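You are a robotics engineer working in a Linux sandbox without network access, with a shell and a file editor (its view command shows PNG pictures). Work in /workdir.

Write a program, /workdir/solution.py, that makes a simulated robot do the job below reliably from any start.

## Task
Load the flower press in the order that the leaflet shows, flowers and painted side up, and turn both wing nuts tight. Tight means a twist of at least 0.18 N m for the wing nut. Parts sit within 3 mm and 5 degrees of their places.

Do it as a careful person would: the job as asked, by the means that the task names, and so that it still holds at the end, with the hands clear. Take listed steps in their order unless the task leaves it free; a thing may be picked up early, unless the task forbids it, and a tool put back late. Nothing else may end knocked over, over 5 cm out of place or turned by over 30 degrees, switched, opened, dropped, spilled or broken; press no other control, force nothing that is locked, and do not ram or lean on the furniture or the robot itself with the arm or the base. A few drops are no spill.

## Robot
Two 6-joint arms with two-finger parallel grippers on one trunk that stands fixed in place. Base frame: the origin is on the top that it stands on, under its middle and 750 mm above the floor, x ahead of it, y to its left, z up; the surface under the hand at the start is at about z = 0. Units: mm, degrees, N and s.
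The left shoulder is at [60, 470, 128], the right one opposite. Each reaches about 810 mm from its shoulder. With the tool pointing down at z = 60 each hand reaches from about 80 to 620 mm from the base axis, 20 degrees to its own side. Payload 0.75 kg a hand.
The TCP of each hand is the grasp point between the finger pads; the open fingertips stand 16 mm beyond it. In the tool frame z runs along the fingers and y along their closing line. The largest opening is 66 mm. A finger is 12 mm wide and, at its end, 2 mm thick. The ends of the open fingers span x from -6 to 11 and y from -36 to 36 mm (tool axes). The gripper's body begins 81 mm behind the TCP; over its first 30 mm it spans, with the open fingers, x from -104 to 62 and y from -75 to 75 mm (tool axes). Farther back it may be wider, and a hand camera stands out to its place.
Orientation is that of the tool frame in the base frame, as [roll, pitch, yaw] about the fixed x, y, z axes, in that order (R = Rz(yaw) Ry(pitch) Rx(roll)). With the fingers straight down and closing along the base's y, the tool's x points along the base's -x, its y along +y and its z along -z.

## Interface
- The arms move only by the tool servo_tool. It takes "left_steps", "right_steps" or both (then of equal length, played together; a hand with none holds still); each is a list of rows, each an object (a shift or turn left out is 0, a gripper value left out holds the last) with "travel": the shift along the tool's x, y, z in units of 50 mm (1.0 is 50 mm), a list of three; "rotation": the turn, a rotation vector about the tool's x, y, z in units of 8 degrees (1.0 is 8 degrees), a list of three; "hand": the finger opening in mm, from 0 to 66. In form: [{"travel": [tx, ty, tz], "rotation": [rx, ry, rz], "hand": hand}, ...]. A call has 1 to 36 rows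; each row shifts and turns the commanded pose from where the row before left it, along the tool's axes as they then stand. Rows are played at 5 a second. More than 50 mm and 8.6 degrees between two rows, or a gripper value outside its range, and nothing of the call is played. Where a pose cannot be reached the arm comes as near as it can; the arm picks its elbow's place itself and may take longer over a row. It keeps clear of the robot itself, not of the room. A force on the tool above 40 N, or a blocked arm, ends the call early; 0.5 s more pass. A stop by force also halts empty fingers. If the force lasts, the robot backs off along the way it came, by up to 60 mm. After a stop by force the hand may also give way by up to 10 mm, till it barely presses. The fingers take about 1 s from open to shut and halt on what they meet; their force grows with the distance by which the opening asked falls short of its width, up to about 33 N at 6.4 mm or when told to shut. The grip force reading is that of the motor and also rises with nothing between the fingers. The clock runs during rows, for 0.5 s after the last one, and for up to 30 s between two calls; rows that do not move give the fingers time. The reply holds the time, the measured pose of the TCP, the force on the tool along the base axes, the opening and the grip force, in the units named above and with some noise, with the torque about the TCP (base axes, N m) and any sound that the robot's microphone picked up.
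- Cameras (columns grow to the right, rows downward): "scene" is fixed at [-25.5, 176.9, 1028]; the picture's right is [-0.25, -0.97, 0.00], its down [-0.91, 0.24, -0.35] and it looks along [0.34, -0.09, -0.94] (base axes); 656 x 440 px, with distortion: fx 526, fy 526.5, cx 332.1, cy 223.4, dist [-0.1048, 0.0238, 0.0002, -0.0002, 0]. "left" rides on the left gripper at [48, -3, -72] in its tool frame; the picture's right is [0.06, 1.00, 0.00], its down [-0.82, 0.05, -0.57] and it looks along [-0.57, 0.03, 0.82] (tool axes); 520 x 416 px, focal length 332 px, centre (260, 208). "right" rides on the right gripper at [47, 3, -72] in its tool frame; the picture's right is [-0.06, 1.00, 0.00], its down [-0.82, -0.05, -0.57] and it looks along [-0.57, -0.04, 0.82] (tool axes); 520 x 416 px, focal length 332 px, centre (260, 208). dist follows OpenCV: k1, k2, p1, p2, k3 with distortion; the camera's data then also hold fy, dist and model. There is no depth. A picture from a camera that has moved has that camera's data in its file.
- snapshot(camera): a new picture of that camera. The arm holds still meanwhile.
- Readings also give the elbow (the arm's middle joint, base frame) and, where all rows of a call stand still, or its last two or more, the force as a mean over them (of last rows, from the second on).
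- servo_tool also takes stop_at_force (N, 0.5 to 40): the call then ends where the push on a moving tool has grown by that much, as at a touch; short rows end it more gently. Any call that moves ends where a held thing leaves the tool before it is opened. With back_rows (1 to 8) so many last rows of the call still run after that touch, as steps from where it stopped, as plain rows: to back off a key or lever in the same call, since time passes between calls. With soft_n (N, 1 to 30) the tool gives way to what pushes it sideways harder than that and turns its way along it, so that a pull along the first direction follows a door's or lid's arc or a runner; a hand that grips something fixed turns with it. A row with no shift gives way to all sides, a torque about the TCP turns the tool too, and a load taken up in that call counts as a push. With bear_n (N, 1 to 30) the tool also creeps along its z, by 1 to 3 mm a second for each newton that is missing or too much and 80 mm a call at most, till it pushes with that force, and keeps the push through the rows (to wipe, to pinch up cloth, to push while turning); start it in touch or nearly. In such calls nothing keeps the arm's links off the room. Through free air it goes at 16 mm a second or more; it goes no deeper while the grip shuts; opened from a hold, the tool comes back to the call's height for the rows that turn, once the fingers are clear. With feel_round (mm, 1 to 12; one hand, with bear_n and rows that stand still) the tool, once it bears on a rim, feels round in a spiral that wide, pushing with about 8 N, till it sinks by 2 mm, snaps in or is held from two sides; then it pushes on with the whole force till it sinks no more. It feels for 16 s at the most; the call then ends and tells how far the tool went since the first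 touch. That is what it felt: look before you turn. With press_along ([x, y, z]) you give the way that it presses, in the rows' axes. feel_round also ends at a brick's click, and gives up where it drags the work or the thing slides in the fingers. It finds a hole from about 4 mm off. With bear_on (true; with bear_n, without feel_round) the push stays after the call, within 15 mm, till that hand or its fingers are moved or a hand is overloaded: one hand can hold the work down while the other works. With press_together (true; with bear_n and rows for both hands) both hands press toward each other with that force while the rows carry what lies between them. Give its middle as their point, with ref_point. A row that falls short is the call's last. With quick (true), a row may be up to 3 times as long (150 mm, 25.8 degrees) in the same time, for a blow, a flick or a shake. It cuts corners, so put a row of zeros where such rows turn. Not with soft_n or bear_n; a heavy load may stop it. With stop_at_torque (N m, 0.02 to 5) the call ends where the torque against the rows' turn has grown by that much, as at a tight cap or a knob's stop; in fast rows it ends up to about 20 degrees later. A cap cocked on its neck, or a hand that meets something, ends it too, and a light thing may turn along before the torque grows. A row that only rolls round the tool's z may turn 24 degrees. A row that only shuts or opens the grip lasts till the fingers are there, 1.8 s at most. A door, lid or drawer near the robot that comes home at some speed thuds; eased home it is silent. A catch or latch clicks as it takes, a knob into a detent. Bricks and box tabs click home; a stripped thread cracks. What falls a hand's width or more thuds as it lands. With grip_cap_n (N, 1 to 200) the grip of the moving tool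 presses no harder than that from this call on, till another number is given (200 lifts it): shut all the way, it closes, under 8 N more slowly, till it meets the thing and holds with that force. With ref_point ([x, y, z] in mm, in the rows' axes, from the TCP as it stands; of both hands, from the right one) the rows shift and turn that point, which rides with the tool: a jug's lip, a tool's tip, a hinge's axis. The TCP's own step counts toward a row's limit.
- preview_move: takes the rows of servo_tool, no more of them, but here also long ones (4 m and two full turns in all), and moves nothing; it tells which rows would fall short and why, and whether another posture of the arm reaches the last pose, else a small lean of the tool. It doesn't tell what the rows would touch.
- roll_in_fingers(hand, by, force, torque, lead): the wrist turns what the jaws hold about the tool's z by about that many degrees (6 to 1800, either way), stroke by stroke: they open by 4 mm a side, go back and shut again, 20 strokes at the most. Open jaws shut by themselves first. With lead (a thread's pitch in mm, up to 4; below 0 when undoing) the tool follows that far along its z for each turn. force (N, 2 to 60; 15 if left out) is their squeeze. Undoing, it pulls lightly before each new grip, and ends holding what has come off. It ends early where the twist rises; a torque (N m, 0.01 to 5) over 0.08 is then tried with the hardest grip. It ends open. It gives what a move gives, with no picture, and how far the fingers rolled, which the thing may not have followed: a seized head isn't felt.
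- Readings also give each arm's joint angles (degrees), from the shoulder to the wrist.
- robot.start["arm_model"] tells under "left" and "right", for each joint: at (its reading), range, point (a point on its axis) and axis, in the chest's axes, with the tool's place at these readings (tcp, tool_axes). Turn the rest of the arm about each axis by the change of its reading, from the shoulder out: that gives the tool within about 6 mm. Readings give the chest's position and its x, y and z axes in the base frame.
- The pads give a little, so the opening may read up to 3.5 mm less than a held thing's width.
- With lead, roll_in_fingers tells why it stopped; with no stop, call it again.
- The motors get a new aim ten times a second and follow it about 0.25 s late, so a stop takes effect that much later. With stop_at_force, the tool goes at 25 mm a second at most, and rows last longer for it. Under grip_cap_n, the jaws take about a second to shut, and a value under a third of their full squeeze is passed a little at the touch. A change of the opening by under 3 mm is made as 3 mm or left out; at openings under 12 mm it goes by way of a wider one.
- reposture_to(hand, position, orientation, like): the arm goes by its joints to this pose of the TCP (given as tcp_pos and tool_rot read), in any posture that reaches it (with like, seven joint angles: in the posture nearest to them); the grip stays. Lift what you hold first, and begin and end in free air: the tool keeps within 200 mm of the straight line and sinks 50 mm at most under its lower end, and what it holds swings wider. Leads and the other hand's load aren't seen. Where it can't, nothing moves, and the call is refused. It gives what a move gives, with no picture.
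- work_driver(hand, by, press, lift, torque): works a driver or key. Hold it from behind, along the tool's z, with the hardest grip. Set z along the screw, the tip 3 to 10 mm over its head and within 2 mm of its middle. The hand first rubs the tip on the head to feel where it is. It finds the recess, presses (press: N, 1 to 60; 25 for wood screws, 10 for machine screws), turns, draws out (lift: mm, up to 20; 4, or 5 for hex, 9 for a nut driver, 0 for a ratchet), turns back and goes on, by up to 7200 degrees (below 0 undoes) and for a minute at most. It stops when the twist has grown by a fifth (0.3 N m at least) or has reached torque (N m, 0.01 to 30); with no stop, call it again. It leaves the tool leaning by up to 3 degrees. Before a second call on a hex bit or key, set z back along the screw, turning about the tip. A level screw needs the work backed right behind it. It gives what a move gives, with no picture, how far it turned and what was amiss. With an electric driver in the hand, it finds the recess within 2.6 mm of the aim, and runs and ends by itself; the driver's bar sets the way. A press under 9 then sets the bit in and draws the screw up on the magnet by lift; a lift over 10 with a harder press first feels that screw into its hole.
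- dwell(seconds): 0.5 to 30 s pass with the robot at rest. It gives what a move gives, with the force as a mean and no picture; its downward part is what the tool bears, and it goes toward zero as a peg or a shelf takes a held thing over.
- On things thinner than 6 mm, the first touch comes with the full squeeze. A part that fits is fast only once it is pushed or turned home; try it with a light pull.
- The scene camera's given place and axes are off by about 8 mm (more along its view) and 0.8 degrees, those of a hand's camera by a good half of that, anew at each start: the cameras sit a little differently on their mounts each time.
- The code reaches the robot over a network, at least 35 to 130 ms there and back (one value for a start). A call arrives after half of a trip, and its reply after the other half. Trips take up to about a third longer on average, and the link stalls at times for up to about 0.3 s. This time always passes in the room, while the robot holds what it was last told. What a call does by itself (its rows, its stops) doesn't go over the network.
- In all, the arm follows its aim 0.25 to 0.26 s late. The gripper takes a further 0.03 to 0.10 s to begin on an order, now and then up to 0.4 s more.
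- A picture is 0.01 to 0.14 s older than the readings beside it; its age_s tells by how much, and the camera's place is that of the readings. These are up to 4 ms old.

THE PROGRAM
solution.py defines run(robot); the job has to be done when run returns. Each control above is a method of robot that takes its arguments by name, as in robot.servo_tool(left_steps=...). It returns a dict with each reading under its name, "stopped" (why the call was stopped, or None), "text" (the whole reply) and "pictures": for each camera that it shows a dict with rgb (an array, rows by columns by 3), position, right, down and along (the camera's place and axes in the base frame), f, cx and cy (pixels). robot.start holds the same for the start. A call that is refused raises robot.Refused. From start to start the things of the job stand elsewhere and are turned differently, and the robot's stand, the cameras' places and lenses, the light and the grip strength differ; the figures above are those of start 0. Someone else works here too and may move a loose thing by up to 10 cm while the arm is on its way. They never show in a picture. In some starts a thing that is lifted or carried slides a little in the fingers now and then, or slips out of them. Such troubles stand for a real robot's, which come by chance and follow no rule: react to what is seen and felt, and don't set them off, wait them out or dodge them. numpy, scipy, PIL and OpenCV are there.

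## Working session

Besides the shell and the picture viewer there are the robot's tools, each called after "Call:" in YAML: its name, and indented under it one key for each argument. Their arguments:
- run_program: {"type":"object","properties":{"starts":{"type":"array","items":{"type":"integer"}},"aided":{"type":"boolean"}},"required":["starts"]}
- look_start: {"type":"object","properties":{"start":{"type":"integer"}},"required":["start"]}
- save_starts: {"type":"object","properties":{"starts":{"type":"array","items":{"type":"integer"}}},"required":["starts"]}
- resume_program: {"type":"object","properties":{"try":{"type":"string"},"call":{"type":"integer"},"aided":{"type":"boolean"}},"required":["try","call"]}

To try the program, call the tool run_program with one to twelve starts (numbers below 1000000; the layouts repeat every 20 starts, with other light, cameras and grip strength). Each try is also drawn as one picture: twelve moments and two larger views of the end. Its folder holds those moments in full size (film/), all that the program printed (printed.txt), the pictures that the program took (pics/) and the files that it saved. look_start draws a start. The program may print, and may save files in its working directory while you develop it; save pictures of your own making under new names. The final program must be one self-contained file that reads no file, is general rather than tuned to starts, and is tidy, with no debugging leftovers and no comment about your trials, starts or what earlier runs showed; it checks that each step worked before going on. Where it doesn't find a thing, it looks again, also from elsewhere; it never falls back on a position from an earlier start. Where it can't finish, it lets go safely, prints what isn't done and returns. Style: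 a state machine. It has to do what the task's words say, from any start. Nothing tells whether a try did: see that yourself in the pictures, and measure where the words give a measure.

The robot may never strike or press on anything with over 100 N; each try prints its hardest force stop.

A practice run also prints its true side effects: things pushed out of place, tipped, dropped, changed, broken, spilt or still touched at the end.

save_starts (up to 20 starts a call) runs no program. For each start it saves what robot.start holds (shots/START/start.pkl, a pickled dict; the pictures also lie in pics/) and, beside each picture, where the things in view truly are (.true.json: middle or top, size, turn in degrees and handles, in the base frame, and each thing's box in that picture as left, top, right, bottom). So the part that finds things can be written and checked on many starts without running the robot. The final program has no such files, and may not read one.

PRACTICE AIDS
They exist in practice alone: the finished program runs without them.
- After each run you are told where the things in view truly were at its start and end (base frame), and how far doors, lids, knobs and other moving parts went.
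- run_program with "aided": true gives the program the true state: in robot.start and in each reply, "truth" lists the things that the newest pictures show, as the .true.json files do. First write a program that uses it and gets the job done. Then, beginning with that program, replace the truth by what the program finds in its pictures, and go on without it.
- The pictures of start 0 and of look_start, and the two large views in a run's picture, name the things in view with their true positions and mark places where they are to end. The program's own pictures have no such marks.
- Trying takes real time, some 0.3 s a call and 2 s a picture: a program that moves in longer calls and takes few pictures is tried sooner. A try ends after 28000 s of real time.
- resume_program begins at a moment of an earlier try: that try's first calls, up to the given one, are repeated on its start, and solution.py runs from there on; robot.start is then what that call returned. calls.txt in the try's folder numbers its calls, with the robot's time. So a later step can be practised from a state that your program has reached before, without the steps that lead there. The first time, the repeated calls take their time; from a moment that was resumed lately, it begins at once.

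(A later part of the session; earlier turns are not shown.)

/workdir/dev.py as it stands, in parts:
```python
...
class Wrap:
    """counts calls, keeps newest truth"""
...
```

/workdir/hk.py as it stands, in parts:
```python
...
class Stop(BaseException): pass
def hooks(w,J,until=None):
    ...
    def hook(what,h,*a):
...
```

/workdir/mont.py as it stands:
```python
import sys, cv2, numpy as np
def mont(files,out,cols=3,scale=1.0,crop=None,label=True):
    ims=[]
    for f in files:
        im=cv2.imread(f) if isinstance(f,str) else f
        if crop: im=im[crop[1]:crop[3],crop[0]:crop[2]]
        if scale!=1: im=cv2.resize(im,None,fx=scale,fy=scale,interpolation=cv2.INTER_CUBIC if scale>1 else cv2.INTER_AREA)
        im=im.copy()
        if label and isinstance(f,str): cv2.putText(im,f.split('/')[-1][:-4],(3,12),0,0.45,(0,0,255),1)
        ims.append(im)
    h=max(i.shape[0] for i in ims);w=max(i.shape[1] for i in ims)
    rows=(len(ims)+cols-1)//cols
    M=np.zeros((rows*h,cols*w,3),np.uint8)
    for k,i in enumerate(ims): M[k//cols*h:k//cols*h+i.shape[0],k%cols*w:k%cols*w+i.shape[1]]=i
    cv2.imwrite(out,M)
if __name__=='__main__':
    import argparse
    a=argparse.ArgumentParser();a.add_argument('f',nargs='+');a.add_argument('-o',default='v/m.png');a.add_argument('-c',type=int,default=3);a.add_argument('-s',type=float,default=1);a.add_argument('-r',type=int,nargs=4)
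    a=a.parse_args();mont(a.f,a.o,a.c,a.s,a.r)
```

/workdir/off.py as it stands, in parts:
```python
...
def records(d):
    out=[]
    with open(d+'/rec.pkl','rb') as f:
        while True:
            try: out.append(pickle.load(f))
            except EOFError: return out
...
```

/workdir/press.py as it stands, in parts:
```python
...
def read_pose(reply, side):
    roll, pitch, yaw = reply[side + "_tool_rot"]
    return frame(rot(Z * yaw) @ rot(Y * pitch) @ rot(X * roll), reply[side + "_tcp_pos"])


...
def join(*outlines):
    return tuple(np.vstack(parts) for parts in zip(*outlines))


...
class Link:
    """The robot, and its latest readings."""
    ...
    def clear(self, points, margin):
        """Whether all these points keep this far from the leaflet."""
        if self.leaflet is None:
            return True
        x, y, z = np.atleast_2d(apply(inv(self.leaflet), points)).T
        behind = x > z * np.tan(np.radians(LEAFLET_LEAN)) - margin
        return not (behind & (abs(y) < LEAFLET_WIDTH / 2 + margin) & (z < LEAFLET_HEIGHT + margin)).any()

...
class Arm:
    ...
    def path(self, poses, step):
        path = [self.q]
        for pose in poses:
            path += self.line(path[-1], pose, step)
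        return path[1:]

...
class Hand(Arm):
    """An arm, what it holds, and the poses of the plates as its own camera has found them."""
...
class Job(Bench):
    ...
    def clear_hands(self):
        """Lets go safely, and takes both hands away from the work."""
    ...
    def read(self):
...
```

View /workdir/runs/049_start41/film.png

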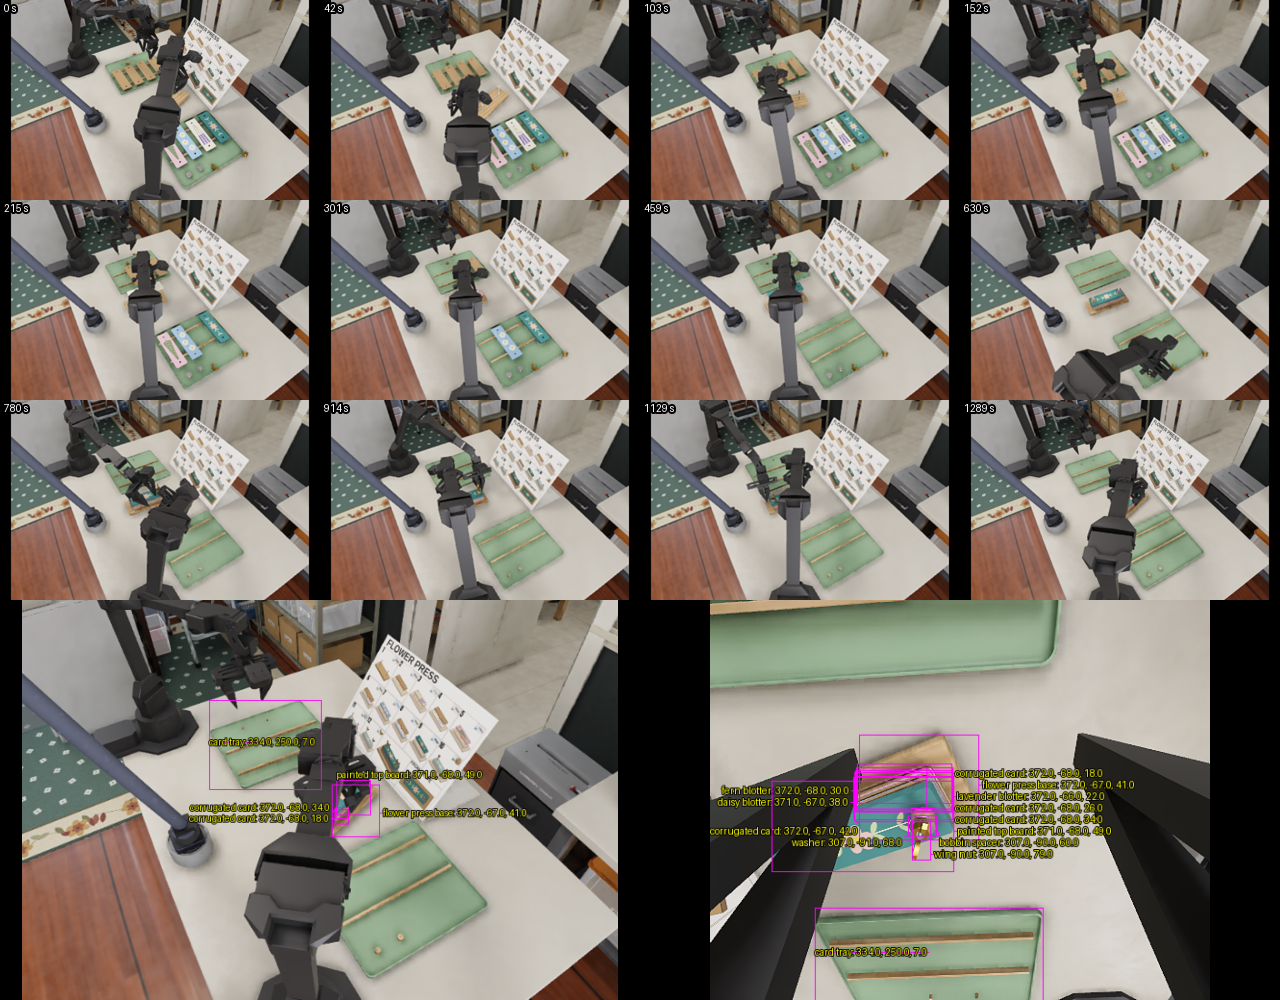

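```bash
cd /workdir; for s in 40 41 42 43 44 45 46 47; do echo -n "$s: "; grep "stroke" runs/049_start$s/out.txt | python3 -c "
import sys,re
o=[]
for l in sys.stdin:
    tw=[float(x) for x in re.findall(r'-?\d+\.\d+',l[l.index('['):l.index(']')])]
    if max(tw)>0.2 or 'stopped' in l: o.append('%d:%s%s'%(float(l.split()[2]),tw[-3:],'STOP' if 'stopped' in l else ''))
print(' '.join(o))"; done; grep -A12 "STATE tighten" runs/049_start41/out.txt | head -0; grep -B3 "TROUBLE" runs/049_start41/out.txt | cut -c1-200; grep -B3 -A8 TROUBLE runs/049_start44/out.txt | cut -c1-170; tail -n 3 runs/049_start41/printed.txt
```

```text
40: 2084:[0.23, 0.37, 0.47] 2087:[0.08, 0.28, 0.42] 2400:[0.0, 0.27, 0.42]
41: 2134:[0.34, 0.32, -0.01]STOP 2400:[-0.01, 0.31, 0.46] 846:[0.0]STOP 3489:[0.32, 0.37, 0.49] 2416:[0.0, 0.35, 0.51]
42: 2112:[0.09, 0.28, 0.46] 2101:[0.32, 0.35, 0.46] 2400:[-0.01, 0.41, 0.54]
43: 2148:[0.03, -0.04, -0.03] 2328:[0.21, 0.32, 0.43] 2113:[0.41, 0.4, 0.55] 2400:[-0.02, 0.31, 0.54]
44: 2118:[-0.01, 0.37, 0.43] 2280:[0.0, 0.31, 0.81] 2400:[0.0, 0.0, 0.46]
45: 2117:[0.22, 0.3, 0.42] 2400:[0.02, 0.4, 0.45] 2100:[0.01, 0.26, 0.42] 2413:[0.02, 0.3, 0.52]
46: 2102:[0.2, 0.14, 0.45] 2083:[0.33, 0.41, 0.48] 2400:[-0.01, 0.29, 0.57]
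47: 2138:[0.09, 0.25, 0.42] 2103:[0.41, 0.36, 0.52] 2400:[-0.01, 0.37, 0.51]
  stroke 933 1947.5387984138524 207.0 [0.0, 0.04, -0.02, 0.04, 0.08, 0.08, 0.02, 0.01, 0.01, 0.06] None 20.0
  meet 936 q6 -35 [-1.5  -1.09  8.53] dyaw 2.4 0.85 55.0 [208.31   6.62  84.84] [([270.0, -2.0, 41.0], 174.0, 0)] [([338.0, -10.0, 85.0], -97.0, 0), ([203.0, 5.0, 79.0], -47.0, 0)]
  stroke 943 2134.5387984138524 109.71428571428571 [0.0, -0.01, 0.07, 0.15, 0.34, 0.32, -0.01] stopped in row 1 (right hand): the held thing left the tool; the commanded pose is now the measured one 1
TROUBLE 943 call 525 tighten the wrist was stopped while turning a nut stopped in row 1 (right hand): the held thing left the tool; the commanded pose is now the measured one
--
  stroke 1046 664.9213981914963 201.82206273088127 [0.0] None 20.4
  meet 1049 q6 -50 [ 0.09 -2.21  4.77] dyaw 0.5 0.88 56.0 [344.27  -8.32  89.2 ] [([271.0, 1.0, 41.0], 172.0, 0)] [([338.0, -8.0, 83.0], 132.0, 0), ([204.0, 10.0, 79.0], -132.0, 0)]
  stroke 1053 846.7434609223776 201.57108572961522 [0.0] stopped in row 11 (right hand): the held thing left the tool; the commanded pose is now the measured one 18.6
TROUBLE 1053 call 584 tighten the wrist was stopped while turning a nut stopped in row 11 (right hand): the held thing left the tool; the commanded pose is now the measured one
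  plate [398.76 295.68  18.52 -87.7    0.04] [-1.56  0.83  0.52] 0.95 111.0 card
  close [-0.25 -0.2  -0.12] 1.0 90.0
  grasp 357 0.93 76.0 [ 4.45 -0.32 12.45] 51.1
TROUBLE 363 call 191 fit_part the left arm was stopped while lining up stopped in row 9 (left hand): the held thing left the tool; the commanded pose is now the measured 
STATE check_base ('card', 0) t 370 call 195 real 466 [273.82  10.61  -7.38] [([270.0, 9.0, 41.0], -8.0, 0)]
STATE fetch_base ('card', 0) t 372 call 197 real 468 [273.97  10.5   -7.33] [([270.0, 9.0, 41.0], -8.0, 0)]
STATE study ('card', 0) t 372 call 197 real 468 [273.97  10.5   -7.33] [([270.0, 9.0, 41.0], -8.0, 0)]
STATE check_part ('card', 0) t 372 call 197 real 468 [273.97  10.5   -7.33] [([270.0, 9.0, 41.0], -8.0, 0)]
  ringcheck card 0.88 126.0 card [ 0.95  1.17 -0.4 ]
STATE fit_part ('daisy', 0) t 374 call 199 real 471 [273.76  10.77  -7.52] [([270.0, 9.0, 41.0], -8.0, 0)]
  plate [ 321.83 -257.58   18.29   91.67    0.06] [ 0.35 -1.02  0.29] 0.94 116.0 daisy
  close [ 0.5   0.02 -0.53] 1.0 93.0
tighten: the wrist was stopped while turning a nut
tighten: the wrist was stopped while turning a nut
The press is loaded and tight.
```

```bash
cd /workdir; cat > t68.py <<'E'
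import re,sys,glob
from off import *
# for each nut threading: measured depth against true depth
for d in sorted(glob.glob('runs/049_start*')+glob.glob('runs/046_start*')):
    R=records(d); L=open(d+'/out.txt').read().split('\n'); on=False; t=None
    times=[r[2].get('time_s',0) if isinstance(r[2],dict) else 0 for r in R]
    for l in L:
        if l.startswith('STATE'): on='fit_nut' in l; end=l.split(')')[0].split(',')[-1]
        elif on and l.startswith('  sunk'): t=float(l.split()[1]); s=l.split()[2][:4]; F=l.split(',')[-1]
        elif on and l.startswith('  end'):
            i=min(range(len(times)),key=lambda i:abs(times[i]-t-0.6) if R[i][0]=='snapshot' else 99)
            n=[(x['centre'],x['tilt']) for x in R[i][2]['truth'] if 'nut' in x['name'] and x['centre'][2]>70 and (x['centre'][0]>270)==(int(end)>0)]
            print(d[5:],end,R[i][1]['camera'][0],'s',s,F,l[5:60],n)
E
python3 t68.py
```

```text
Traceback (most recent call last):
  File "/workdir/t68.py", line 13, in <module>
    print(d[5:],end,R[i][1]['camera'][0],'s',s,F,l[5:60],n)
                    ~~~~~~~^^^^^^^^^^
KeyError: 'camera'
```

```bash
cd /workdir; sed -i "s/i=min(range(len(times)).*/i=next(i for i in range(len(times)) if times[i]>=t-0.5 and R[i][0]=='servo_tool' and R[i+1][0]=='snapshot')+1/" t68.py; python3 t68.py | sed 's/\.0,/,/g' | cut -c1-150
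```

```text
046_start33  1 l s 5.65  8.9]  [4.88] 0.91 52.0 [ 3.51  0.07  7.88 -0.34  0.99  0.6 ] [([340, 18, 85.0], 0)]
046_start33  -1 l s 6.64  1.5]  [3.51] 0.71 34.0 [ 6.41  1.3  -2.62  1.11 -5.75 -1.22] [([206, -2, 86.0], 7)]
046_start35  1 l s 6.20  -2.5]  [0.57] 0.67 34.0 [ 2.69 -1.13  0.06 -2.96 -3.72  0.17] [([343, -9, 90.0], 6)]
046_start35  1 l s 6.47  2.2]  [4.37] 0.96 46.0 [ 2.24 -0.41 -2.49 -3.82  2.83 -0.02] [([343, -10, 86.0], 4)]
046_start35  -1 l s 7.58  2.8]  [4.08] 0.67 33.0 [ 3.35 -1.15 -3.37 -1.72  4.66  0.18] [([210, 10, 87.0], 10)]
046_start36  1 l s 7.22  1.3]  [3.52] 0.82 40.0 [ 2.7   0.18 -3.81 -0.04 -2.44  0.5 ] [([349, -12, 87.0], 4)]
046_start36  -1 l s 7.06  3.4]  [4.58] 0.88 45.0 [ 1.34  0.21 -3.27  5.21  2.71  2.47] [([214, -15, 86.0], 5)]
046_start37  1 l s 9.88  6.8]  [5.97] 0.94 49.0 [ 2.37 -0.06  0.07 -0.6   1.18 -0.16] [([348, -1, 85.0], 0)]
046_start37  -1 l s 8.55  -2.6]  [4.64] 0.83 43.0 [ 4.07  0.27  1.94 -3.2  -0.23 -1.39] [([211, 0, 85.0], 0)]
049_start40  1 l s 7.91  -0.7]  [6.32] 0.94 49.0 [ 6.39  0.17  3.11 -0.77  0.75 -1.07] [([349, -8, 85.0], 0)]
049_start40  -1 l s 5.24  -0.7]  [4.55] 0.92 49.0 [ 4.85  0.16  3.64 -3.26  1.6  -0.32] [([213, 2, 86.0], 3)]
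049_start41  1 l s 9.27  1.2]  [4.63] 0.98 49.0 [3.48 0.19 0.04 0.93 0.47 0.79] [([338, -7, 86.0], 2)]
049_start41  -1 l s 5.19  -0.5]  [3.75] 0.92 48.0 [ 4.67 -0.02  1.94 -0.37  7.3  -1.02] [([203, 3, 87.0], 6)]
049_start42  1 l s 10.9  1.3]  [5.31] 0.96 48.0 [ 2.89  0.22 -0.78  0.29  1.08 -0.27] [([342, 3, 86.0], 2)]
049_start42  -1 l s 6.31  1.0]  [5.14] 0.84 46.0 [ 4.13 -0.35  3.3   1.33  0.65  1.94] [([207, -15, 85.0], 0)]
049_start43  1 l s 10.4  -0.9]  [4.18] 1.0 49.0 [ 3.72 -0.04 -1.12  0.97  0.61  0.37] [([346, -1, 86.0], 2)]
049_start43  -1 l s 6.51  0.0]  [5.99] 0.92 47.0 [ 2.76 -0.24  0.17 -1.04  1.08  0.61] [([213, -29, 86.0], 1)]
049_start44  1 l s 9.75  9.4]  [5.24] 1.0 52.0 [ 1.63 -0.12 -0.48 -0.3   0.73 -0.47] [([337, -2, 86.0], 1)]
049_start44  -1 l s 9.10  2.4]  [5.75] 0.92 47.0 [ 3.89 -0.47 -0.09  0.39  0.67  0.38] [([202, 17, 85.0], 0)]
049_start45  1 l s 7.90  3.7]  [7.13] 0.96 48.0 [ 3.18 -0.18 -1.48 -4.9   2.12  1.  ] [([352, -4, 86.0], 5)]
049_start45  -1 r s 8.29  3.5]  [4.44] 0.92 46.0 [ 2.1  -0.05 -1.52 -0.95  1.62  0.43] [([216, 8, 86.0], 2)]
049_start46  1 l s 6.74  12.4]  [2.34] 0.94 46.0 [ 2.58 -0.19 -1.47  1.79  0.9   0.71] [([343, 5, 87.0], 3)]
049_start46  1 l s 5.72  11.8]  [3.57] 0.94 45.0 [ 2.62 -0.43 -3.69  0.29  0.85  0.73] [([347, 6, 85.0], 1)]
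049_start46  -1 r s 9.85  7.3]  [5.36] 0.98 50.0 [ 2.16  0.12  0.78  0.38  1.26 -0.3 ] [([210, -1, 85.0], 0)]
049_start47  1 l s 8.73  5.0]  [5.61] 0.96 50.0 [ 4.05  0.28  2.19 -0.73  0.97 -0.93] [([335, -4, 85.0], 1)]
049_start47  -1 l s 5.26  7.0]  [4.] 0.78 40.0 [ 3.19 -0.13 -1.09 -7.34  1.74  1.06] [([200, -16, 87.0], 7)]
```

```bash
cd /workdir; cat > ex5.py <<'E'
"""stress test: the harness opens the fingers for a moment while a part is carried"""
from hk import *
import collections
def stress(robot,p=0.5,kinds=None,stop=lambda s,J:s=='tighten'):
    w=Wrap(robot); J=Job(w); hooks(w,J,stop); rng=np.random.default_rng(int(abs(robot.start['left_tcp_pos'][0]*10+robot.start['right_tcp_pos'][1]*1000)))
    plan={}; done=set(); real_take=Hand.take; real_servo=Link.servo
    def take(self,name,width,force=200):
        real_take(self,name,width,force); plan.clear()
        if len(J.parts) not in done and (kinds is None or name in kinds) and rng.random()<p: plan[self.side]=[int(rng.integers(2,42)),name,width]
        done.add(len(J.parts))
    def servo(self,**k):
        for side in list(plan):
            rows=k.get(side+'_steps'); h=getattr(J,side)
            if rows is None: continue
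            if not h.holds or any(r.get('hand',0)>0 for r in rows): plan.clear(); break
            n,name,width=plan[side]
            if n>=len(rows) or len(rows)>32: plan[side][0]=max(0,n-len(rows)); continue
            rows=[dict(r) for r in rows]+[{} for _ in range(max(0,n+4-len(rows)))]
            rows[n]['hand']=min(66.,width+7); rows[n+2]['hand']=0.; rows=rows+[{},{},{}][:36-len(rows)]; k[side+'_steps']=rows; plan.clear()
            out=real_servo(self,**k)
            pr('DROP',name,'t',round(w.t),'call',w.n,'row',n,'of',len(rows),'hand',read_pose(self.reply,side)[:3,3].round(),self.reply[side+'_gripper_width'],[(t['centre'],t['yaw'],t['tilt']) for t in w.truth if name.split()[-1] in t['name'] and 'tray' not in t['name']])
            return out
        return real_servo(self,**k)
    Hand.take=take; Link.servo=servo
    state=J.survey; troubles=collections.Counter()
    try:
        while state:
            try:
                J.hook('state',None,state.__name__,J); state=state()
            except (Trouble,w.Refused) as e:
                J.hook('trouble',None,state.__name__,e); st=len(J.parts or()); troubles[st]+=1; J.clear_hands()
                if troubles[st]>3:
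                    if not J.parts: break
                    pr('GAVEUP',J.parts[0]); J.parts=J.parts[1:]; J.released=False; J.nut_tries=0
                state=J.check_base
    except Stop: pr('stopped early')
    except Exception: pr(traceback.format_exc())
    J.clear_hands()
E
cat > solution.py <<'E'
import sys; sys.path.insert(0,'/workdir')
from ex5 import *
def run(robot): stress(robot,0.55)
E
python3 -c "import ex5"
```

```text
(no output)
```

Call:
run_program:
  starts: [48,49,50,51,52,53]
  aided: true

```text
start 48: the program ran to its end; ended at 1572 s after 833 calls; force stops 0; side effects: none; picture: runs/050_start48/film.png
truly, at the start (base frame, mm): flower press base middle [270.0, -50.0, 41.0], turned -148.0 degrees; corrugated card middle [227.0, 222.0, 16.0], turned -81.0 degrees; lavender blotter middle [395.0, -270.0, 16.0], turned -91.0 degrees; corrugated card middle [301.0, 232.0, 16.0], turned -82.0 degrees; fern blotter middle [245.0, -270.0, 16.0], turned -90.0 degrees; corrugated card middle [376.0, 241.0, 16.0], turned -83.0 degrees; daisy blotter middle [319.0, -270.0, 16.0], turned -89.0 degrees; corrugated card middle [449.0, 251.0, 16.0], turned -84.0 degrees; painted top board middle [469.0, -270.0, 19.0], turned -90.0 degrees; bobbin spacer middle [328.0, 390.0, 12.0], turned -39.0 degrees; washer middle [247.0, -400.0, 15.0], turned -90.0 degrees; bobbin spacer middle [332.0, 348.0, 12.0], turned -63.0 degrees; washer middle [302.0, -400.0, 15.0], turned -90.0 degrees; wing nut middle [358.0, -415.0, 12.0], turned 44.0 degrees; wing nut middle [573.0, -309.0, 6.0], turned -140.0 degrees; blotter tray middle [357.0, -305.0, 9.0], turned -90.0 degrees
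truly, at the end (base frame, mm): flower press base middle [269.0, -15.0, 41.0], turned -171.0 degrees; corrugated card middle [270.0, -15.0, 34.0], turned 8.0 degrees; lavender blotter middle [270.0, -16.0, 22.0], turned -172.0 degrees; corrugated card middle [270.0, -15.0, 18.0], turned 8.0 degrees; fern blotter middle [270.0, -15.0, 30.0], turned -172.0 degrees; corrugated card middle [270.0, -15.0, 26.0], turned 8.0 degrees; daisy blotter middle [270.0, -15.0, 37.0], turned -172.0 degrees; corrugated card middle [289.0, 59.0, 2.0], turned 9.0 degrees; painted top board middle [270.0, -14.0, 44.0], turned -172.0 degrees; bobbin spacer middle [336.0, -4.0, 56.0], turned 61.0 degrees; washer middle [336.0, -4.0, 63.0], turned 179.0 degrees; bobbin spacer middle [203.0, -25.0, 56.0], turned 136.0 degrees; washer middle [202.0, -25.0, 63.0], turned -35.0 degrees; wing nut middle [202.0, -25.0, 85.0], turned -81.0 degrees; wing nut middle [336.0, -5.0, 85.0], turned 99.0 degrees; card tray middle [334.0, 273.0, 7.0], turned -82.0 degrees

start 49: the program ran to its end; ended at 1354 s after 767 calls; force stops 0; side effects: none; picture: runs/050_start49/film.png
truly, at the start (base frame, mm): flower press base middle [295.0, -61.0, 41.0], turned 151.0 degrees; corrugated card middle [243.0, 210.0, 16.0], turned -88.0 degrees; lavender blotter middle [398.0, -297.0, 16.0], turned -92.0 degrees; corrugated card middle [317.0, 210.0, 16.0], turned -89.0 degrees; fern blotter middle [248.0, -295.0, 16.0], turned -91.0 degrees; corrugated card middle [393.0, 211.0, 16.0], turned -90.0 degrees; daisy blotter middle [322.0, -296.0, 16.0], turned -90.0 degrees; corrugated card middle [467.0, 212.0, 16.0], turned -91.0 degrees; painted top board middle [472.0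, -298.0, 19.0], turned -91.0 degrees; washer middle [248.0, -425.0, 15.0], turned -91.0 degrees; washer middle [303.0, -426.0, 15.0], turned -91.0 degrees; wing nut middle [378.0, -425.0, 15.0], turned -11.0 degrees; card tray middle [355.0, 246.0, 7.0], turned -89.0 degrees; press leaflet middle [630.0, -50.0, 133.0], turned -90.0 degrees; blotter tray middle [359.0, -331.0, 9.0], turned -91.0 degrees
truly, at the end (base frame, mm): flower press base middle [266.0, 3.0, 41.0], turned 174.0 degrees; corrugated card middle [267.0, 3.0, 18.0], turned -6.0 degrees; lavender blotter middle [267.0, 4.0, 22.0], turned 174.0 degrees; corrugated card middle [266.0, 4.0, 26.0], turned -6.0 degrees; fern blotter middle [267.0, 2.0, 30.0], turned 174.0 degrees; corrugated card middle [267.0, 4.0, 34.0], turned -6.0 degrees; daisy blotter middle [267.0, 4.0, 37.0], turned -6.0 degrees; corrugated card middle [267.0, 2.0, 41.0], turned -6.0 degrees; painted top board middle [267.0, 4.0, 48.0], turned 174.0 degrees; bobbin spacer middle [333.0, -3.0, 60.0], turned -73.0 degrees; washer middle [333.0, -3.0, 67.0], turned 170.0 degrees; bobbin spacer middle [278.0, 11.0, 63.0], turned -83.0 degrees; washer middle [199.0, 10.0, 54.0], turned 174.0 degrees; wing nut middle [198.0, 10.0, 85.0], turned -96.0 degrees; wing nut middle [334.0, -3.0, 85.0], turned -96.0 degrees; card tray middle [354.0, 246.0, 7.0], turned -89.0 degrees

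start 50: the program ran to its end; ended at 3282 s after 1890 calls; force stops 0; side effects: none; picture: runs/050_start50/film.png
truly, at the start (base frame, mm): flower press base middle [295.0, -10.0, 41.0], turned -177.0 degrees; corrugated card middle [233.0, 228.0, 16.0], turned -94.0 degrees; lavender blotter middle [395.0, -320.0, 16.0], turned -91.0 degrees; corrugated card middle [307.0, 221.0, 16.0], turned -95.0 degrees; fern blotter middle [245.0, -320.0, 16.0], turned -90.0 degrees; corrugated card middle [383.0, 213.0, 16.0], turned -96.0 degrees; daisy blotter middle [319.0, -320.0, 16.0], turned -89.0 degrees; corrugated card middle [456.0, 206.0, 16.0], turned -97.0 degrees; painted top board middle [469.0, -320.0, 19.0], turned -90.0 degrees; bobbin spacer middle [298.0, 352.0, 12.0], turned -96.0 degrees; washer middle [247.0, -450.0, 15.0], turned -90.0 degrees; bobbin spacer middle [388.0, 370.0, 12.0], turned -41.0 degrees; washer middle [302.0, -450.0, 15.0], turned -90.0 degrees; wing nut middle [377.0, -448.0, 15.0], turned -10.0 degrees; wing nut middle [609.0, -418.0, 6.0], turned 148.0 degrees; blotter tray middle [357.0, -355.0, 9.0], turned -90.0 degrees
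truly, at the end (base frame, mm): flower press base middle [283.0, 7.0, 41.0], turned -177.0 degrees; corrugated card middle [250.0, 88.0, 18.0], turned -19.0 degrees; lavender blotter middle [284.0, 8.0, 24.0], turned -176.0 degrees; corrugated card middle [284.0, 8.0, 20.0], turned 4.0 degrees; fern blotter middle [284.0, 7.0, 32.0], turned 4.0 degrees; corrugated card middle [283.0, 7.0, 36.0], turned 4.0 degrees; daisy blotter middle [284.0, 7.0, 40.0], turned 4.0 degrees; corrugated card middle [284.0, 7.0, 28.0], turned 4.0 degrees; painted top board middle [314.0, -64.0, 5.0], turned -178.0 degrees; bobbin spacer middle [305.0, 347.0, 15.0], turned -100.0 degrees; washer middle [216.0, 3.0, 43.0], turned -14.0 degrees; bobbin spacer middle [283.0, 15.0, 49.0], turned -159.0 degrees; washer middle [216.0, 3.0, 45.0], turned -109.0 degrees; wing nut middle [216.0, 3.0, 85.0], turned -87.0 degrees; wing nut middle [351.0, 12.0, 85.0], turned -86.0 degrees; card tray middle [347.0, 254.0, 7.0], turned -95.0 degrees

start 51: the program ran to its end; ended at 1212 s after 634 calls; force stops 0; side effects: none; picture: runs/050_start51/film.png
truly, at the start (base frame, mm): flower press base middle [269.0, 21.0, 41.0], turned 122.0 degrees; corrugated card middle [216.0, 313.0, 16.0], turned -93.0 degrees; lavender blotter middle [395.0, -220.0, 16.0], turned -91.0 degrees; corrugated card middle [290.0, 307.0, 16.0], turned -94.0 degrees; fern blotter middle [245.0, -220.0, 16.0], turned -90.0 degrees; corrugated card middle [365.0, 301.0, 16.0], turned -95.0 degrees; daisy blotter middle [319.0, -220.0, 16.0], turned -89.0 degrees; corrugated card middle [439.0, 295.0, 16.0], turned -96.0 degrees; painted top board middle [469.0, -220.0, 19.0], turned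 -90.0 degrees; bobbin spacer middle [340.0, 448.0, 12.0], turned 4.0 degrees; washer middle [247.0, -350.0, 15.0], turned -90.0 degrees; bobbin spacer middle [293.0, 501.0, 7.0], turned 178.0 degrees; washer middle [302.0, -350.0, 15.0], turned -90.0 degrees; wing nut middle [400.0, -400.0, 7.0], turned 180.0 degrees; wing nut middle [420.0, -464.0, 7.0], turned -171.0 degrees; blotter tray middle [357.0, -255.0, 9.0], turned -90.0 degrees
truly, at the end (base frame, mm): flower press base middle [276.0, -3.0, 41.0], turned 173.0 degrees; corrugated card middle [277.0, -2.0, 18.0], turned -7.0 degrees; lavender blotter middle [275.0, -3.0, 22.0], turned 173.0 degrees; corrugated card middle [277.0, -3.0, 34.0], turned -7.0 degrees; fern blotter middle [277.0, -2.0, 30.0], turned 173.0 degrees; corrugated card middle [276.0, -3.0, 26.0], turned -7.0 degrees; daisy blotter middle [277.0, -2.0, 37.0], turned 173.0 degrees; corrugated card middle [277.0, -3.0, 41.0], turned -7.0 degrees; painted top board middle [277.0, -2.0, 48.0], turned 173.0 degrees; bobbin spacer middle [343.0, -11.0, 60.0], turned 4.0 degrees; washer middle [208.0, 5.0, 67.0], turned -160.0 degrees; bobbin spacer middle [208.0, 5.0, 60.0], turned 100.0 degrees; washer middle [342.0, -12.0, 67.0], turned -97.0 degrees; wing nut middle [343.0, -11.0, 85.0], turned -98.0 degrees; wing nut middle [208.0, 6.0, 85.0], turned -106.0 degrees; blotter tray middle [357.0, -257.0, 9.0], turned -90.0 degrees

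start 52: the program ran to its end; ended at 1581 s after 853 calls; force stops 0; side effects: none; picture: runs/050_start52/film.png
truly, at the start (base frame, mm): flower press base middle [350.0, 10.0, 41.0], turned 46.0 degrees; corrugated card middle [229.0, 277.0, 16.0], turned -97.0 degrees; lavender blotter middle [395.0, -320.0, 16.0], turned -91.0 degrees; corrugated card middle [303.0, 267.0, 16.0], turned -98.0 degrees; fern blotter middle [245.0, -320.0, 16.0], turned -90.0 degrees; corrugated card middle [378.0, 256.0, 16.0], turned -99.0 degrees; daisy blotter middle [319.0, -320.0, 16.0], turned -89.0 degrees; corrugated card middle [451.0, 246.0, 16.0], turned -100.0 degrees; painted top board middle [469.0, -320.0, 19.0], turned -90.0 degrees; bobbin spacer middle [299.0, 399.0, 12.0], turned -98.0 degrees; bobbin spacer middle [341.0, 380.0, 12.0], turned -121.0 degrees; wing nut middle [344.0, -503.0, 12.0], turned -112.0 degrees; wing nut middle [539.0, -329.0, 7.0], turned -64.0 degrees; card tray middle [345.0, 296.0, 7.0], turned -98.0 degrees; blotter tray middle [357.0, -355.0, 9.0], turned -90.0 degrees; press leaflet middle [630.0, -50.0, 133.0], turned -90.0 degrees
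truly, at the end (base frame, mm): flower press base middle [281.0, -3.0, 41.0], turned 11.0 degrees; corrugated card middle [281.0, -4.0, 18.0], turned 10.0 degrees; lavender blotter middle [281.0, -3.0, 22.0], turned 10.0 degrees; corrugated card middle [281.0, -3.0, 26.0], turned 10.0 degrees; fern blotter middle [281.0, -3.0, 30.0], turned -170.0 degrees; corrugated card middle [282.0, -4.0, 34.0], turned 11.0 degrees; daisy blotter middle [282.0, -3.0, 38.0], turned 10.0 degrees; corrugated card middle [275.0, 66.0, 2.0], turned 11.0 degrees; painted top board middle [466.0, -318.0, 19.0], turned -91.0 degrees; bobbin spacer middle [347.0, 8.0, 46.0], turned -13.0 degrees; washer middle [347.0, 9.0, 54.0], turned -102.0 degrees; bobbin spacer middle [214.0, -15.0, 46.0], turned -26.0 degrees; washer middle [214.0, -15.0, 54.0], turned -81.0 degrees; wing nut middle [214.0, -16.0, 85.0], turned -79.0 degrees; wing nut middle [348.0, 9.0, 85.0], turned -79.0 degrees; card tray middle [345.0, 298.0, 7.0], turned -98.0 degrees

start 53: the program ran to its end; ended at 1422 s after 760 calls; force stops 0; side effects: none; picture: runs/050_start53/film.png
truly, at the start (base frame, mm): flower press base middle [339.0, 128.0, 41.0], turned 20.0 degrees; corrugated card middle [245.0, 320.0, 16.0], turned -89.0 degrees; lavender blotter middle [395.0, -220.0, 16.0], turned -91.0 degrees; corrugated card middle [319.0, 320.0, 16.0], turned -89.0 degrees; fern blotter middle [245.0, -220.0, 16.0], turned -90.0 degrees; corrugated card middle [395.0, 320.0, 16.0], turned -91.0 degrees; daisy blotter middle [319.0, -220.0, 16.0], turned -89.0 degrees; corrugated card middle [469.0, 320.0, 16.0], turned -91.0 degrees; painted top board middle [469.0, -220.0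, 19.0], turned -90.0 degrees; bobbin spacer middle [297.0, 450.0, 12.0], turned -90.0 degrees; washer middle [247.0, -350.0, 15.0], turned -90.0 degrees; washer middle [302.0, -350.0, 15.0], turned -90.0 degrees; wing nut middle [396.0, -340.0, 12.0], turned -171.0 degrees; wing nut middle [607.0, -357.0, 6.0], turned -57.0 degrees; card tray middle [357.0, 355.0, 7.0], turned -90.0 degrees; blotter tray middle [357.0, -255.0, 9.0], turned -90.0 degrees
truly, at the end (base frame, mm): flower press base middle [273.0, -2.0, 41.0], turned 7.0 degrees; corrugated card middle [274.0, -2.0, 18.0], turned 8.0 degrees; lavender blotter middle [274.0, -1.0, 22.0], turned 7.0 degrees; corrugated card middle [273.0, -3.0, 26.0], turned 7.0 degrees; fern blotter middle [273.0, -1.0, 30.0], turned -173.0 degrees; corrugated card middle [273.0, -3.0, 41.0], turned 7.0 degrees; daisy blotter middle [274.0, -1.0, 37.0], turned -173.0 degrees; corrugated card middle [274.0, -3.0, 34.0], turned 7.0 degrees; painted top board middle [274.0, -1.0, 48.0], turned -173.0 degrees; bobbin spacer middle [340.0, 7.0, 60.0], turned 30.0 degrees; washer middle [206.0, -11.0, 67.0], turned 171.0 degrees; bobbin spacer middle [206.0, -11.0, 60.0], turned 165.0 degrees; washer middle [340.0, 7.0, 67.0], turned -108.0 degrees; wing nut middle [340.0, 6.0, 85.0], turned -84.0 degrees; wing nut middle [205.0, -10.0, 85.0], turned -83.0 degrees; blotter tray middle [358.0, -255.0, 9.0], turned -91.0 degrees
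```

```bash
cd /workdir; for s in 48 49 50 51 52 53; do echo == $s; grep "^DROP\|^TROUBLE\|GAVEUP\|Traceback" runs/050_start$s/out.txt | python3 -c "
import sys,re
for l in sys.stdin:
    l=l.rstrip()
    if l.startswith('DROP'):
        h,t=l.split('[(')[0],re.findall(r'\(\[([^\]]*)\], ([-\d.]+), (\d+)\)',l)
        t=[(a.replace('.0',''),b,c) for a,b,c in t if 'card' not in h or int(c)>0 or float(a.split(',')[2]) not in (16,18,26,34)]
        print(re.sub(r't \d+ |row.*hand','',h),t)
    else: print('   ',re.sub(r'^TROUBLE \d+ call|None$|stopped in row.*','',l)[:90])
"; done
```

```text
== 48
DROP card call 104  [264. -15. 115.] 0.0  [('240, 145, 14', '-50.0', '4')]
     104 fit_part the card has slipped out 
DROP card call 207  [267. -22. 115.] 0.0  [('240, 146, 14', '-49.0', '3'), ('291, 52, 10', '9.0', '19')]
     207 fit_part the card has slipped out 
     311 fit_part the card was missed 
     365 fit_part the card was missed 
     423 fit_part the card was missed 
     447 fit_part the card was missed 
    GAVEUP ('card', 0)
     510 fit_part the base is not where it was 
DROP spacer call 601  [201. -26. 121.] 0.0  [('337, -4, 56', '62.0', '0'), ('233, 95, 7', '65.0', '0')]
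     601 fit_part the spacer has slipped out 
DROP washer call 666  [342.  -9. 100.] 0.0  [('336, -4, 63', '-179.0', '0'), ('302, -401, 15', '-90.0', '0')]
     669 fit_part the washer has slipped out 
DROP wing nut call 724  [ 274. -146.  107.] 0.0  [('359, -414, 12', '44.0', '90'), ('532, -311, 7', '107.0', '90')]
     724 pass_nut the wing nut has slipped out 
== 49
DROP lavender call 101  [277.   3. 106.] 0.0  [('331, -153, 12', '-140.0', '8')]
     101 fit_part the lavender has slipped out 
DROP card call 157  [275.  13. 102.] 0.0  []
     161 fit_part the card has slipped out 
DROP fern call 181  [274.   5.  95.] 0.0  [('267, 4, 30', '174.0', '0')]
     183 fit_part the fern has slipped out 
DROP card call 202  [278.  14. 102.] 0.0  []
     206 fit_part the card has slipped out 
DROP daisy call 222  [278.   2. 105.] 10.9  [('280, -67, 12', '-175.0', '13')]
     222 fit_part the daisy has slipped out 
DROP board call 296  [273.  -0. 104.] 0.0  [('413, -222, 17', '-115.0', '4')]
     296 fit_part the board has slipped out 
DROP spacer call 353  [344.   5. 107.] 0.0  [('294, 340, 12', '-89.0', '0'), ('365, 143, 12', '100.0', '180')]
     355 fit_part the spacer has slipped out 
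DROP spacer call 415  [211.  20. 110.] 0.0  [('334, -5, 60', '-74.0', '0'), ('279, 10, 63', '-84.0', '90')]
     417 fit_part the spacer has slipped out 
     477 fit_part no loose spacer is to be seen 
     532 fit_part no loose spacer is to be seen 
     587 fit_part no loose spacer is to be seen 
    GAVEUP ('spacer', -1)
DROP washer call 640  [211.   9. 106.] 0.0  [('335, -4, 67', '169.0', '0'), ('223, -135, 1', '-116.0', '0')]
     640 fit_part the washer has slipped out 
== 50
DROP card call 79  [287.   1. 114.] 6.1  [('265, 77, 16', '-31.0', '3')]
     79 fit_part the card has slipped out 
     146 check_part the lavender is not in its place 
     193 fit_part no loose lavender is to be seen 
     240 fit_part no loose lavender is to be seen 
     289 fit_part no loose lavender is to be seen 
    GAVEUP ('lavender', 0)
DROP card call 308  [288.  -3. 114.] 0.0  [('286, -4, 21', '-1.0', '3')]
     308 fit_part the card has slipped out 
     385 check_part the fern is not in its place 
     434 fit_part no loose fern is to be seen 
     481 fit_part no loose fern is to be seen 
     548 check_part the fern is not in its place 
    GAVEUP ('fern', 0)
     619 check_part the daisy is not in its place 
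     673 check_part the daisy is not in its place 
     731 check_part the daisy is not in its place 
     786 check_part the daisy is not in its place 
    GAVEUP ('daisy', 0)
     845 fit_part no loose card is to be seen 
     902 fit_part no loose card is to be seen 
     967 fit_part no loose card is to be seen 
     1026 fit_part no loose card is to be seen 
    GAVEUP ('card', 0)
DROP board call 1049  [294.  -1. 102.] 11.4  [('292, -6, 66', '178.0', '68')]
     1055 fit_part the board has slipped out 
     1082 fetch_base the base is not to be seen 
     1106 fit_part the board lies face down 
     1125 fit_part the board lies face down 
    GAVEUP ('board', 0)
     1157 fit_part the spacer was missed 
DROP spacer call 1191  [355.   5. 122.] 0.0  [('298, 354, 12', '-95.0', '0'), ('401, 131, 12', '-29.0', '0')]
     1191 fit_part the spacer has slipped out 
     1221 fit_part the base is not where it was 
     1266 fit_part the base is not where it was 
    GAVEUP ('spacer', 1)
DROP spacer call 1310  [220.   2. 124.] 0.0  [('305, 347, 15', '-100.0', '28'), ('274, 21, 50', '-161.0', '176')]
     1310 fit_part the spacer has slipped out 
     1358 fit_part the base is not where it was 
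     1408 fit_part the base is not where it was 
     1461 fit_part the base is not where it was 
    GAVEUP ('spacer', -1)
DROP washer call 1496  [356.   6. 108.] 0.0  [('246, -450, 15', '-90.0', '0'), ('302, -425, 6', '-92.0', '0')]
     1496 fit_part the washer has slipped out 
     1582 check_part the washer is not in its place 
     1639 fit_part no loose washer is to be seen 
DROP wing nut call 1830  [216.   3. 121.] 0.0  [('282, -188, 10', '-56.0', '0'), ('352, 12, 85', '-86.0', '0')]
     1830 fit_nut the nut has slipped out 
== 51
DROP lavender call 127  [282.  -0.  98.] 0.0  [('274, -2, 22', '172.0', '0')]
     131 fit_part the lavender has slipped out 
DROP card call 147  [276.  -8. 112.] 0.0  []
     147 fit_part the card has slipped out 
DROP fern call 193  [277.  -4.  97.] 0.0  [('277, -3, 30', '172.0', '0')]
     196 fit_part the fern has slipped out 
DROP card call 213  [275.  -8. 110.] 0.0  [('339, 120, 2', '-41.0', '0')]
     213 fit_part the card has slipped out 
DROP spacer call 342  [289. 506.  39.] 0.0  [('340, 450, 12', '4.0', '0'), ('288, 501, 7', '180.0', '0')]
     343 fit_part the spacer has slipped out 
     507 fit_nut the nut sits askew in the fingers 
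DROP wing nut call 617  [209.  -4. 118.] 0.0  [('343, -11, 85', '-98.0', '0'), ('208, 6, 85', '-106.0', '0')]
     622 fit_nut the nut has slipped out 
== 52
DROP lavender call 136  [286.  -5.  97.] 0.0  [('276, -39, 21', '163.0', '14')]
     138 fit_part the lavender has slipped out 
DROP daisy call 259  [282.  -7. 108.] 6.5  [('290, -93, 11', '-150.0', '10')]
     259 fit_part the daisy has slipped out 
DROP card call 308  [278.  -9. 113.] 0.0  [('277, 54, 12', '8.0', '160')]
     308 fit_part the card has slipped out 
     369 fit_part no loose card is to be seen 
     429 fit_part no loose card is to be seen 
     490 fit_part no loose card is to be seen 
    GAVEUP ('card', 0)
     513 fit_part the base is not where it was 
     545 fit_part the base is not where it was 
     575 fit_part the base is not where it was 
     607 fit_part the base is not where it was 
    GAVEUP ('board', 0)
DROP spacer call 671  [218. -21. 117.] 0.0  [('348, 7, 46', '-12.0', '0'), ('264, 144, 7', '-112.0', '0')]
     671 fit_part the spacer has slipped out 
== 53
DROP lavender call 118  [273.   2.  94.] 0.0  [('266, 3, 54', '-172.0', '22')]
     119 fit_part the lavender has slipped out 
     135 check_base the base is not to be seen 
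DROP card call 254  [278.   0. 106.] 0.0  [('374, 275, 16', '-75.0', '6')]
     254 fit_part the card has slipped out 
DROP board call 361  [280.  -1.  96.] 51.2  [('277, -3, 86', '-173.0', '1')]
DROP spacer call 387  [346.   7. 115.] 0.0  [('292, 380, 12', '-74.0', '0'), ('374, 501, 7', '-114.0', '0')]
     387 fit_part the spacer has slipped out 
DROP washer call 470  [344.   5.  99.] 0.0  [('347, -3, 76', '-129.0', '90'), ('302, -352, 15', '-90.0', '0')]
     475 fit_part the washer has slipped out 
DROP washer call 537  [211.  -9. 107.] 0.0  [('198, 93, 1', '-145.0', '0'), ('342, 5, 67', '-107.0', '0')]
     540 fit_part the washer has slipped out 
DROP wing nut call 620  [ 282. -137.  106.] 0.0  [('397, -343, 12', '-171.0', '90'), ('254, -101, 10', '66.0', '0')]
     620 pass_nut the wing nut has slipped out 
DROP wing nut call 704  [206. -11. 129.] 0.0  [('341, 6, 85', '-83.0', '0'), ('276, -107, 8', '74.0', '81')]
     704 fit_nut the nut has slipped out 
```

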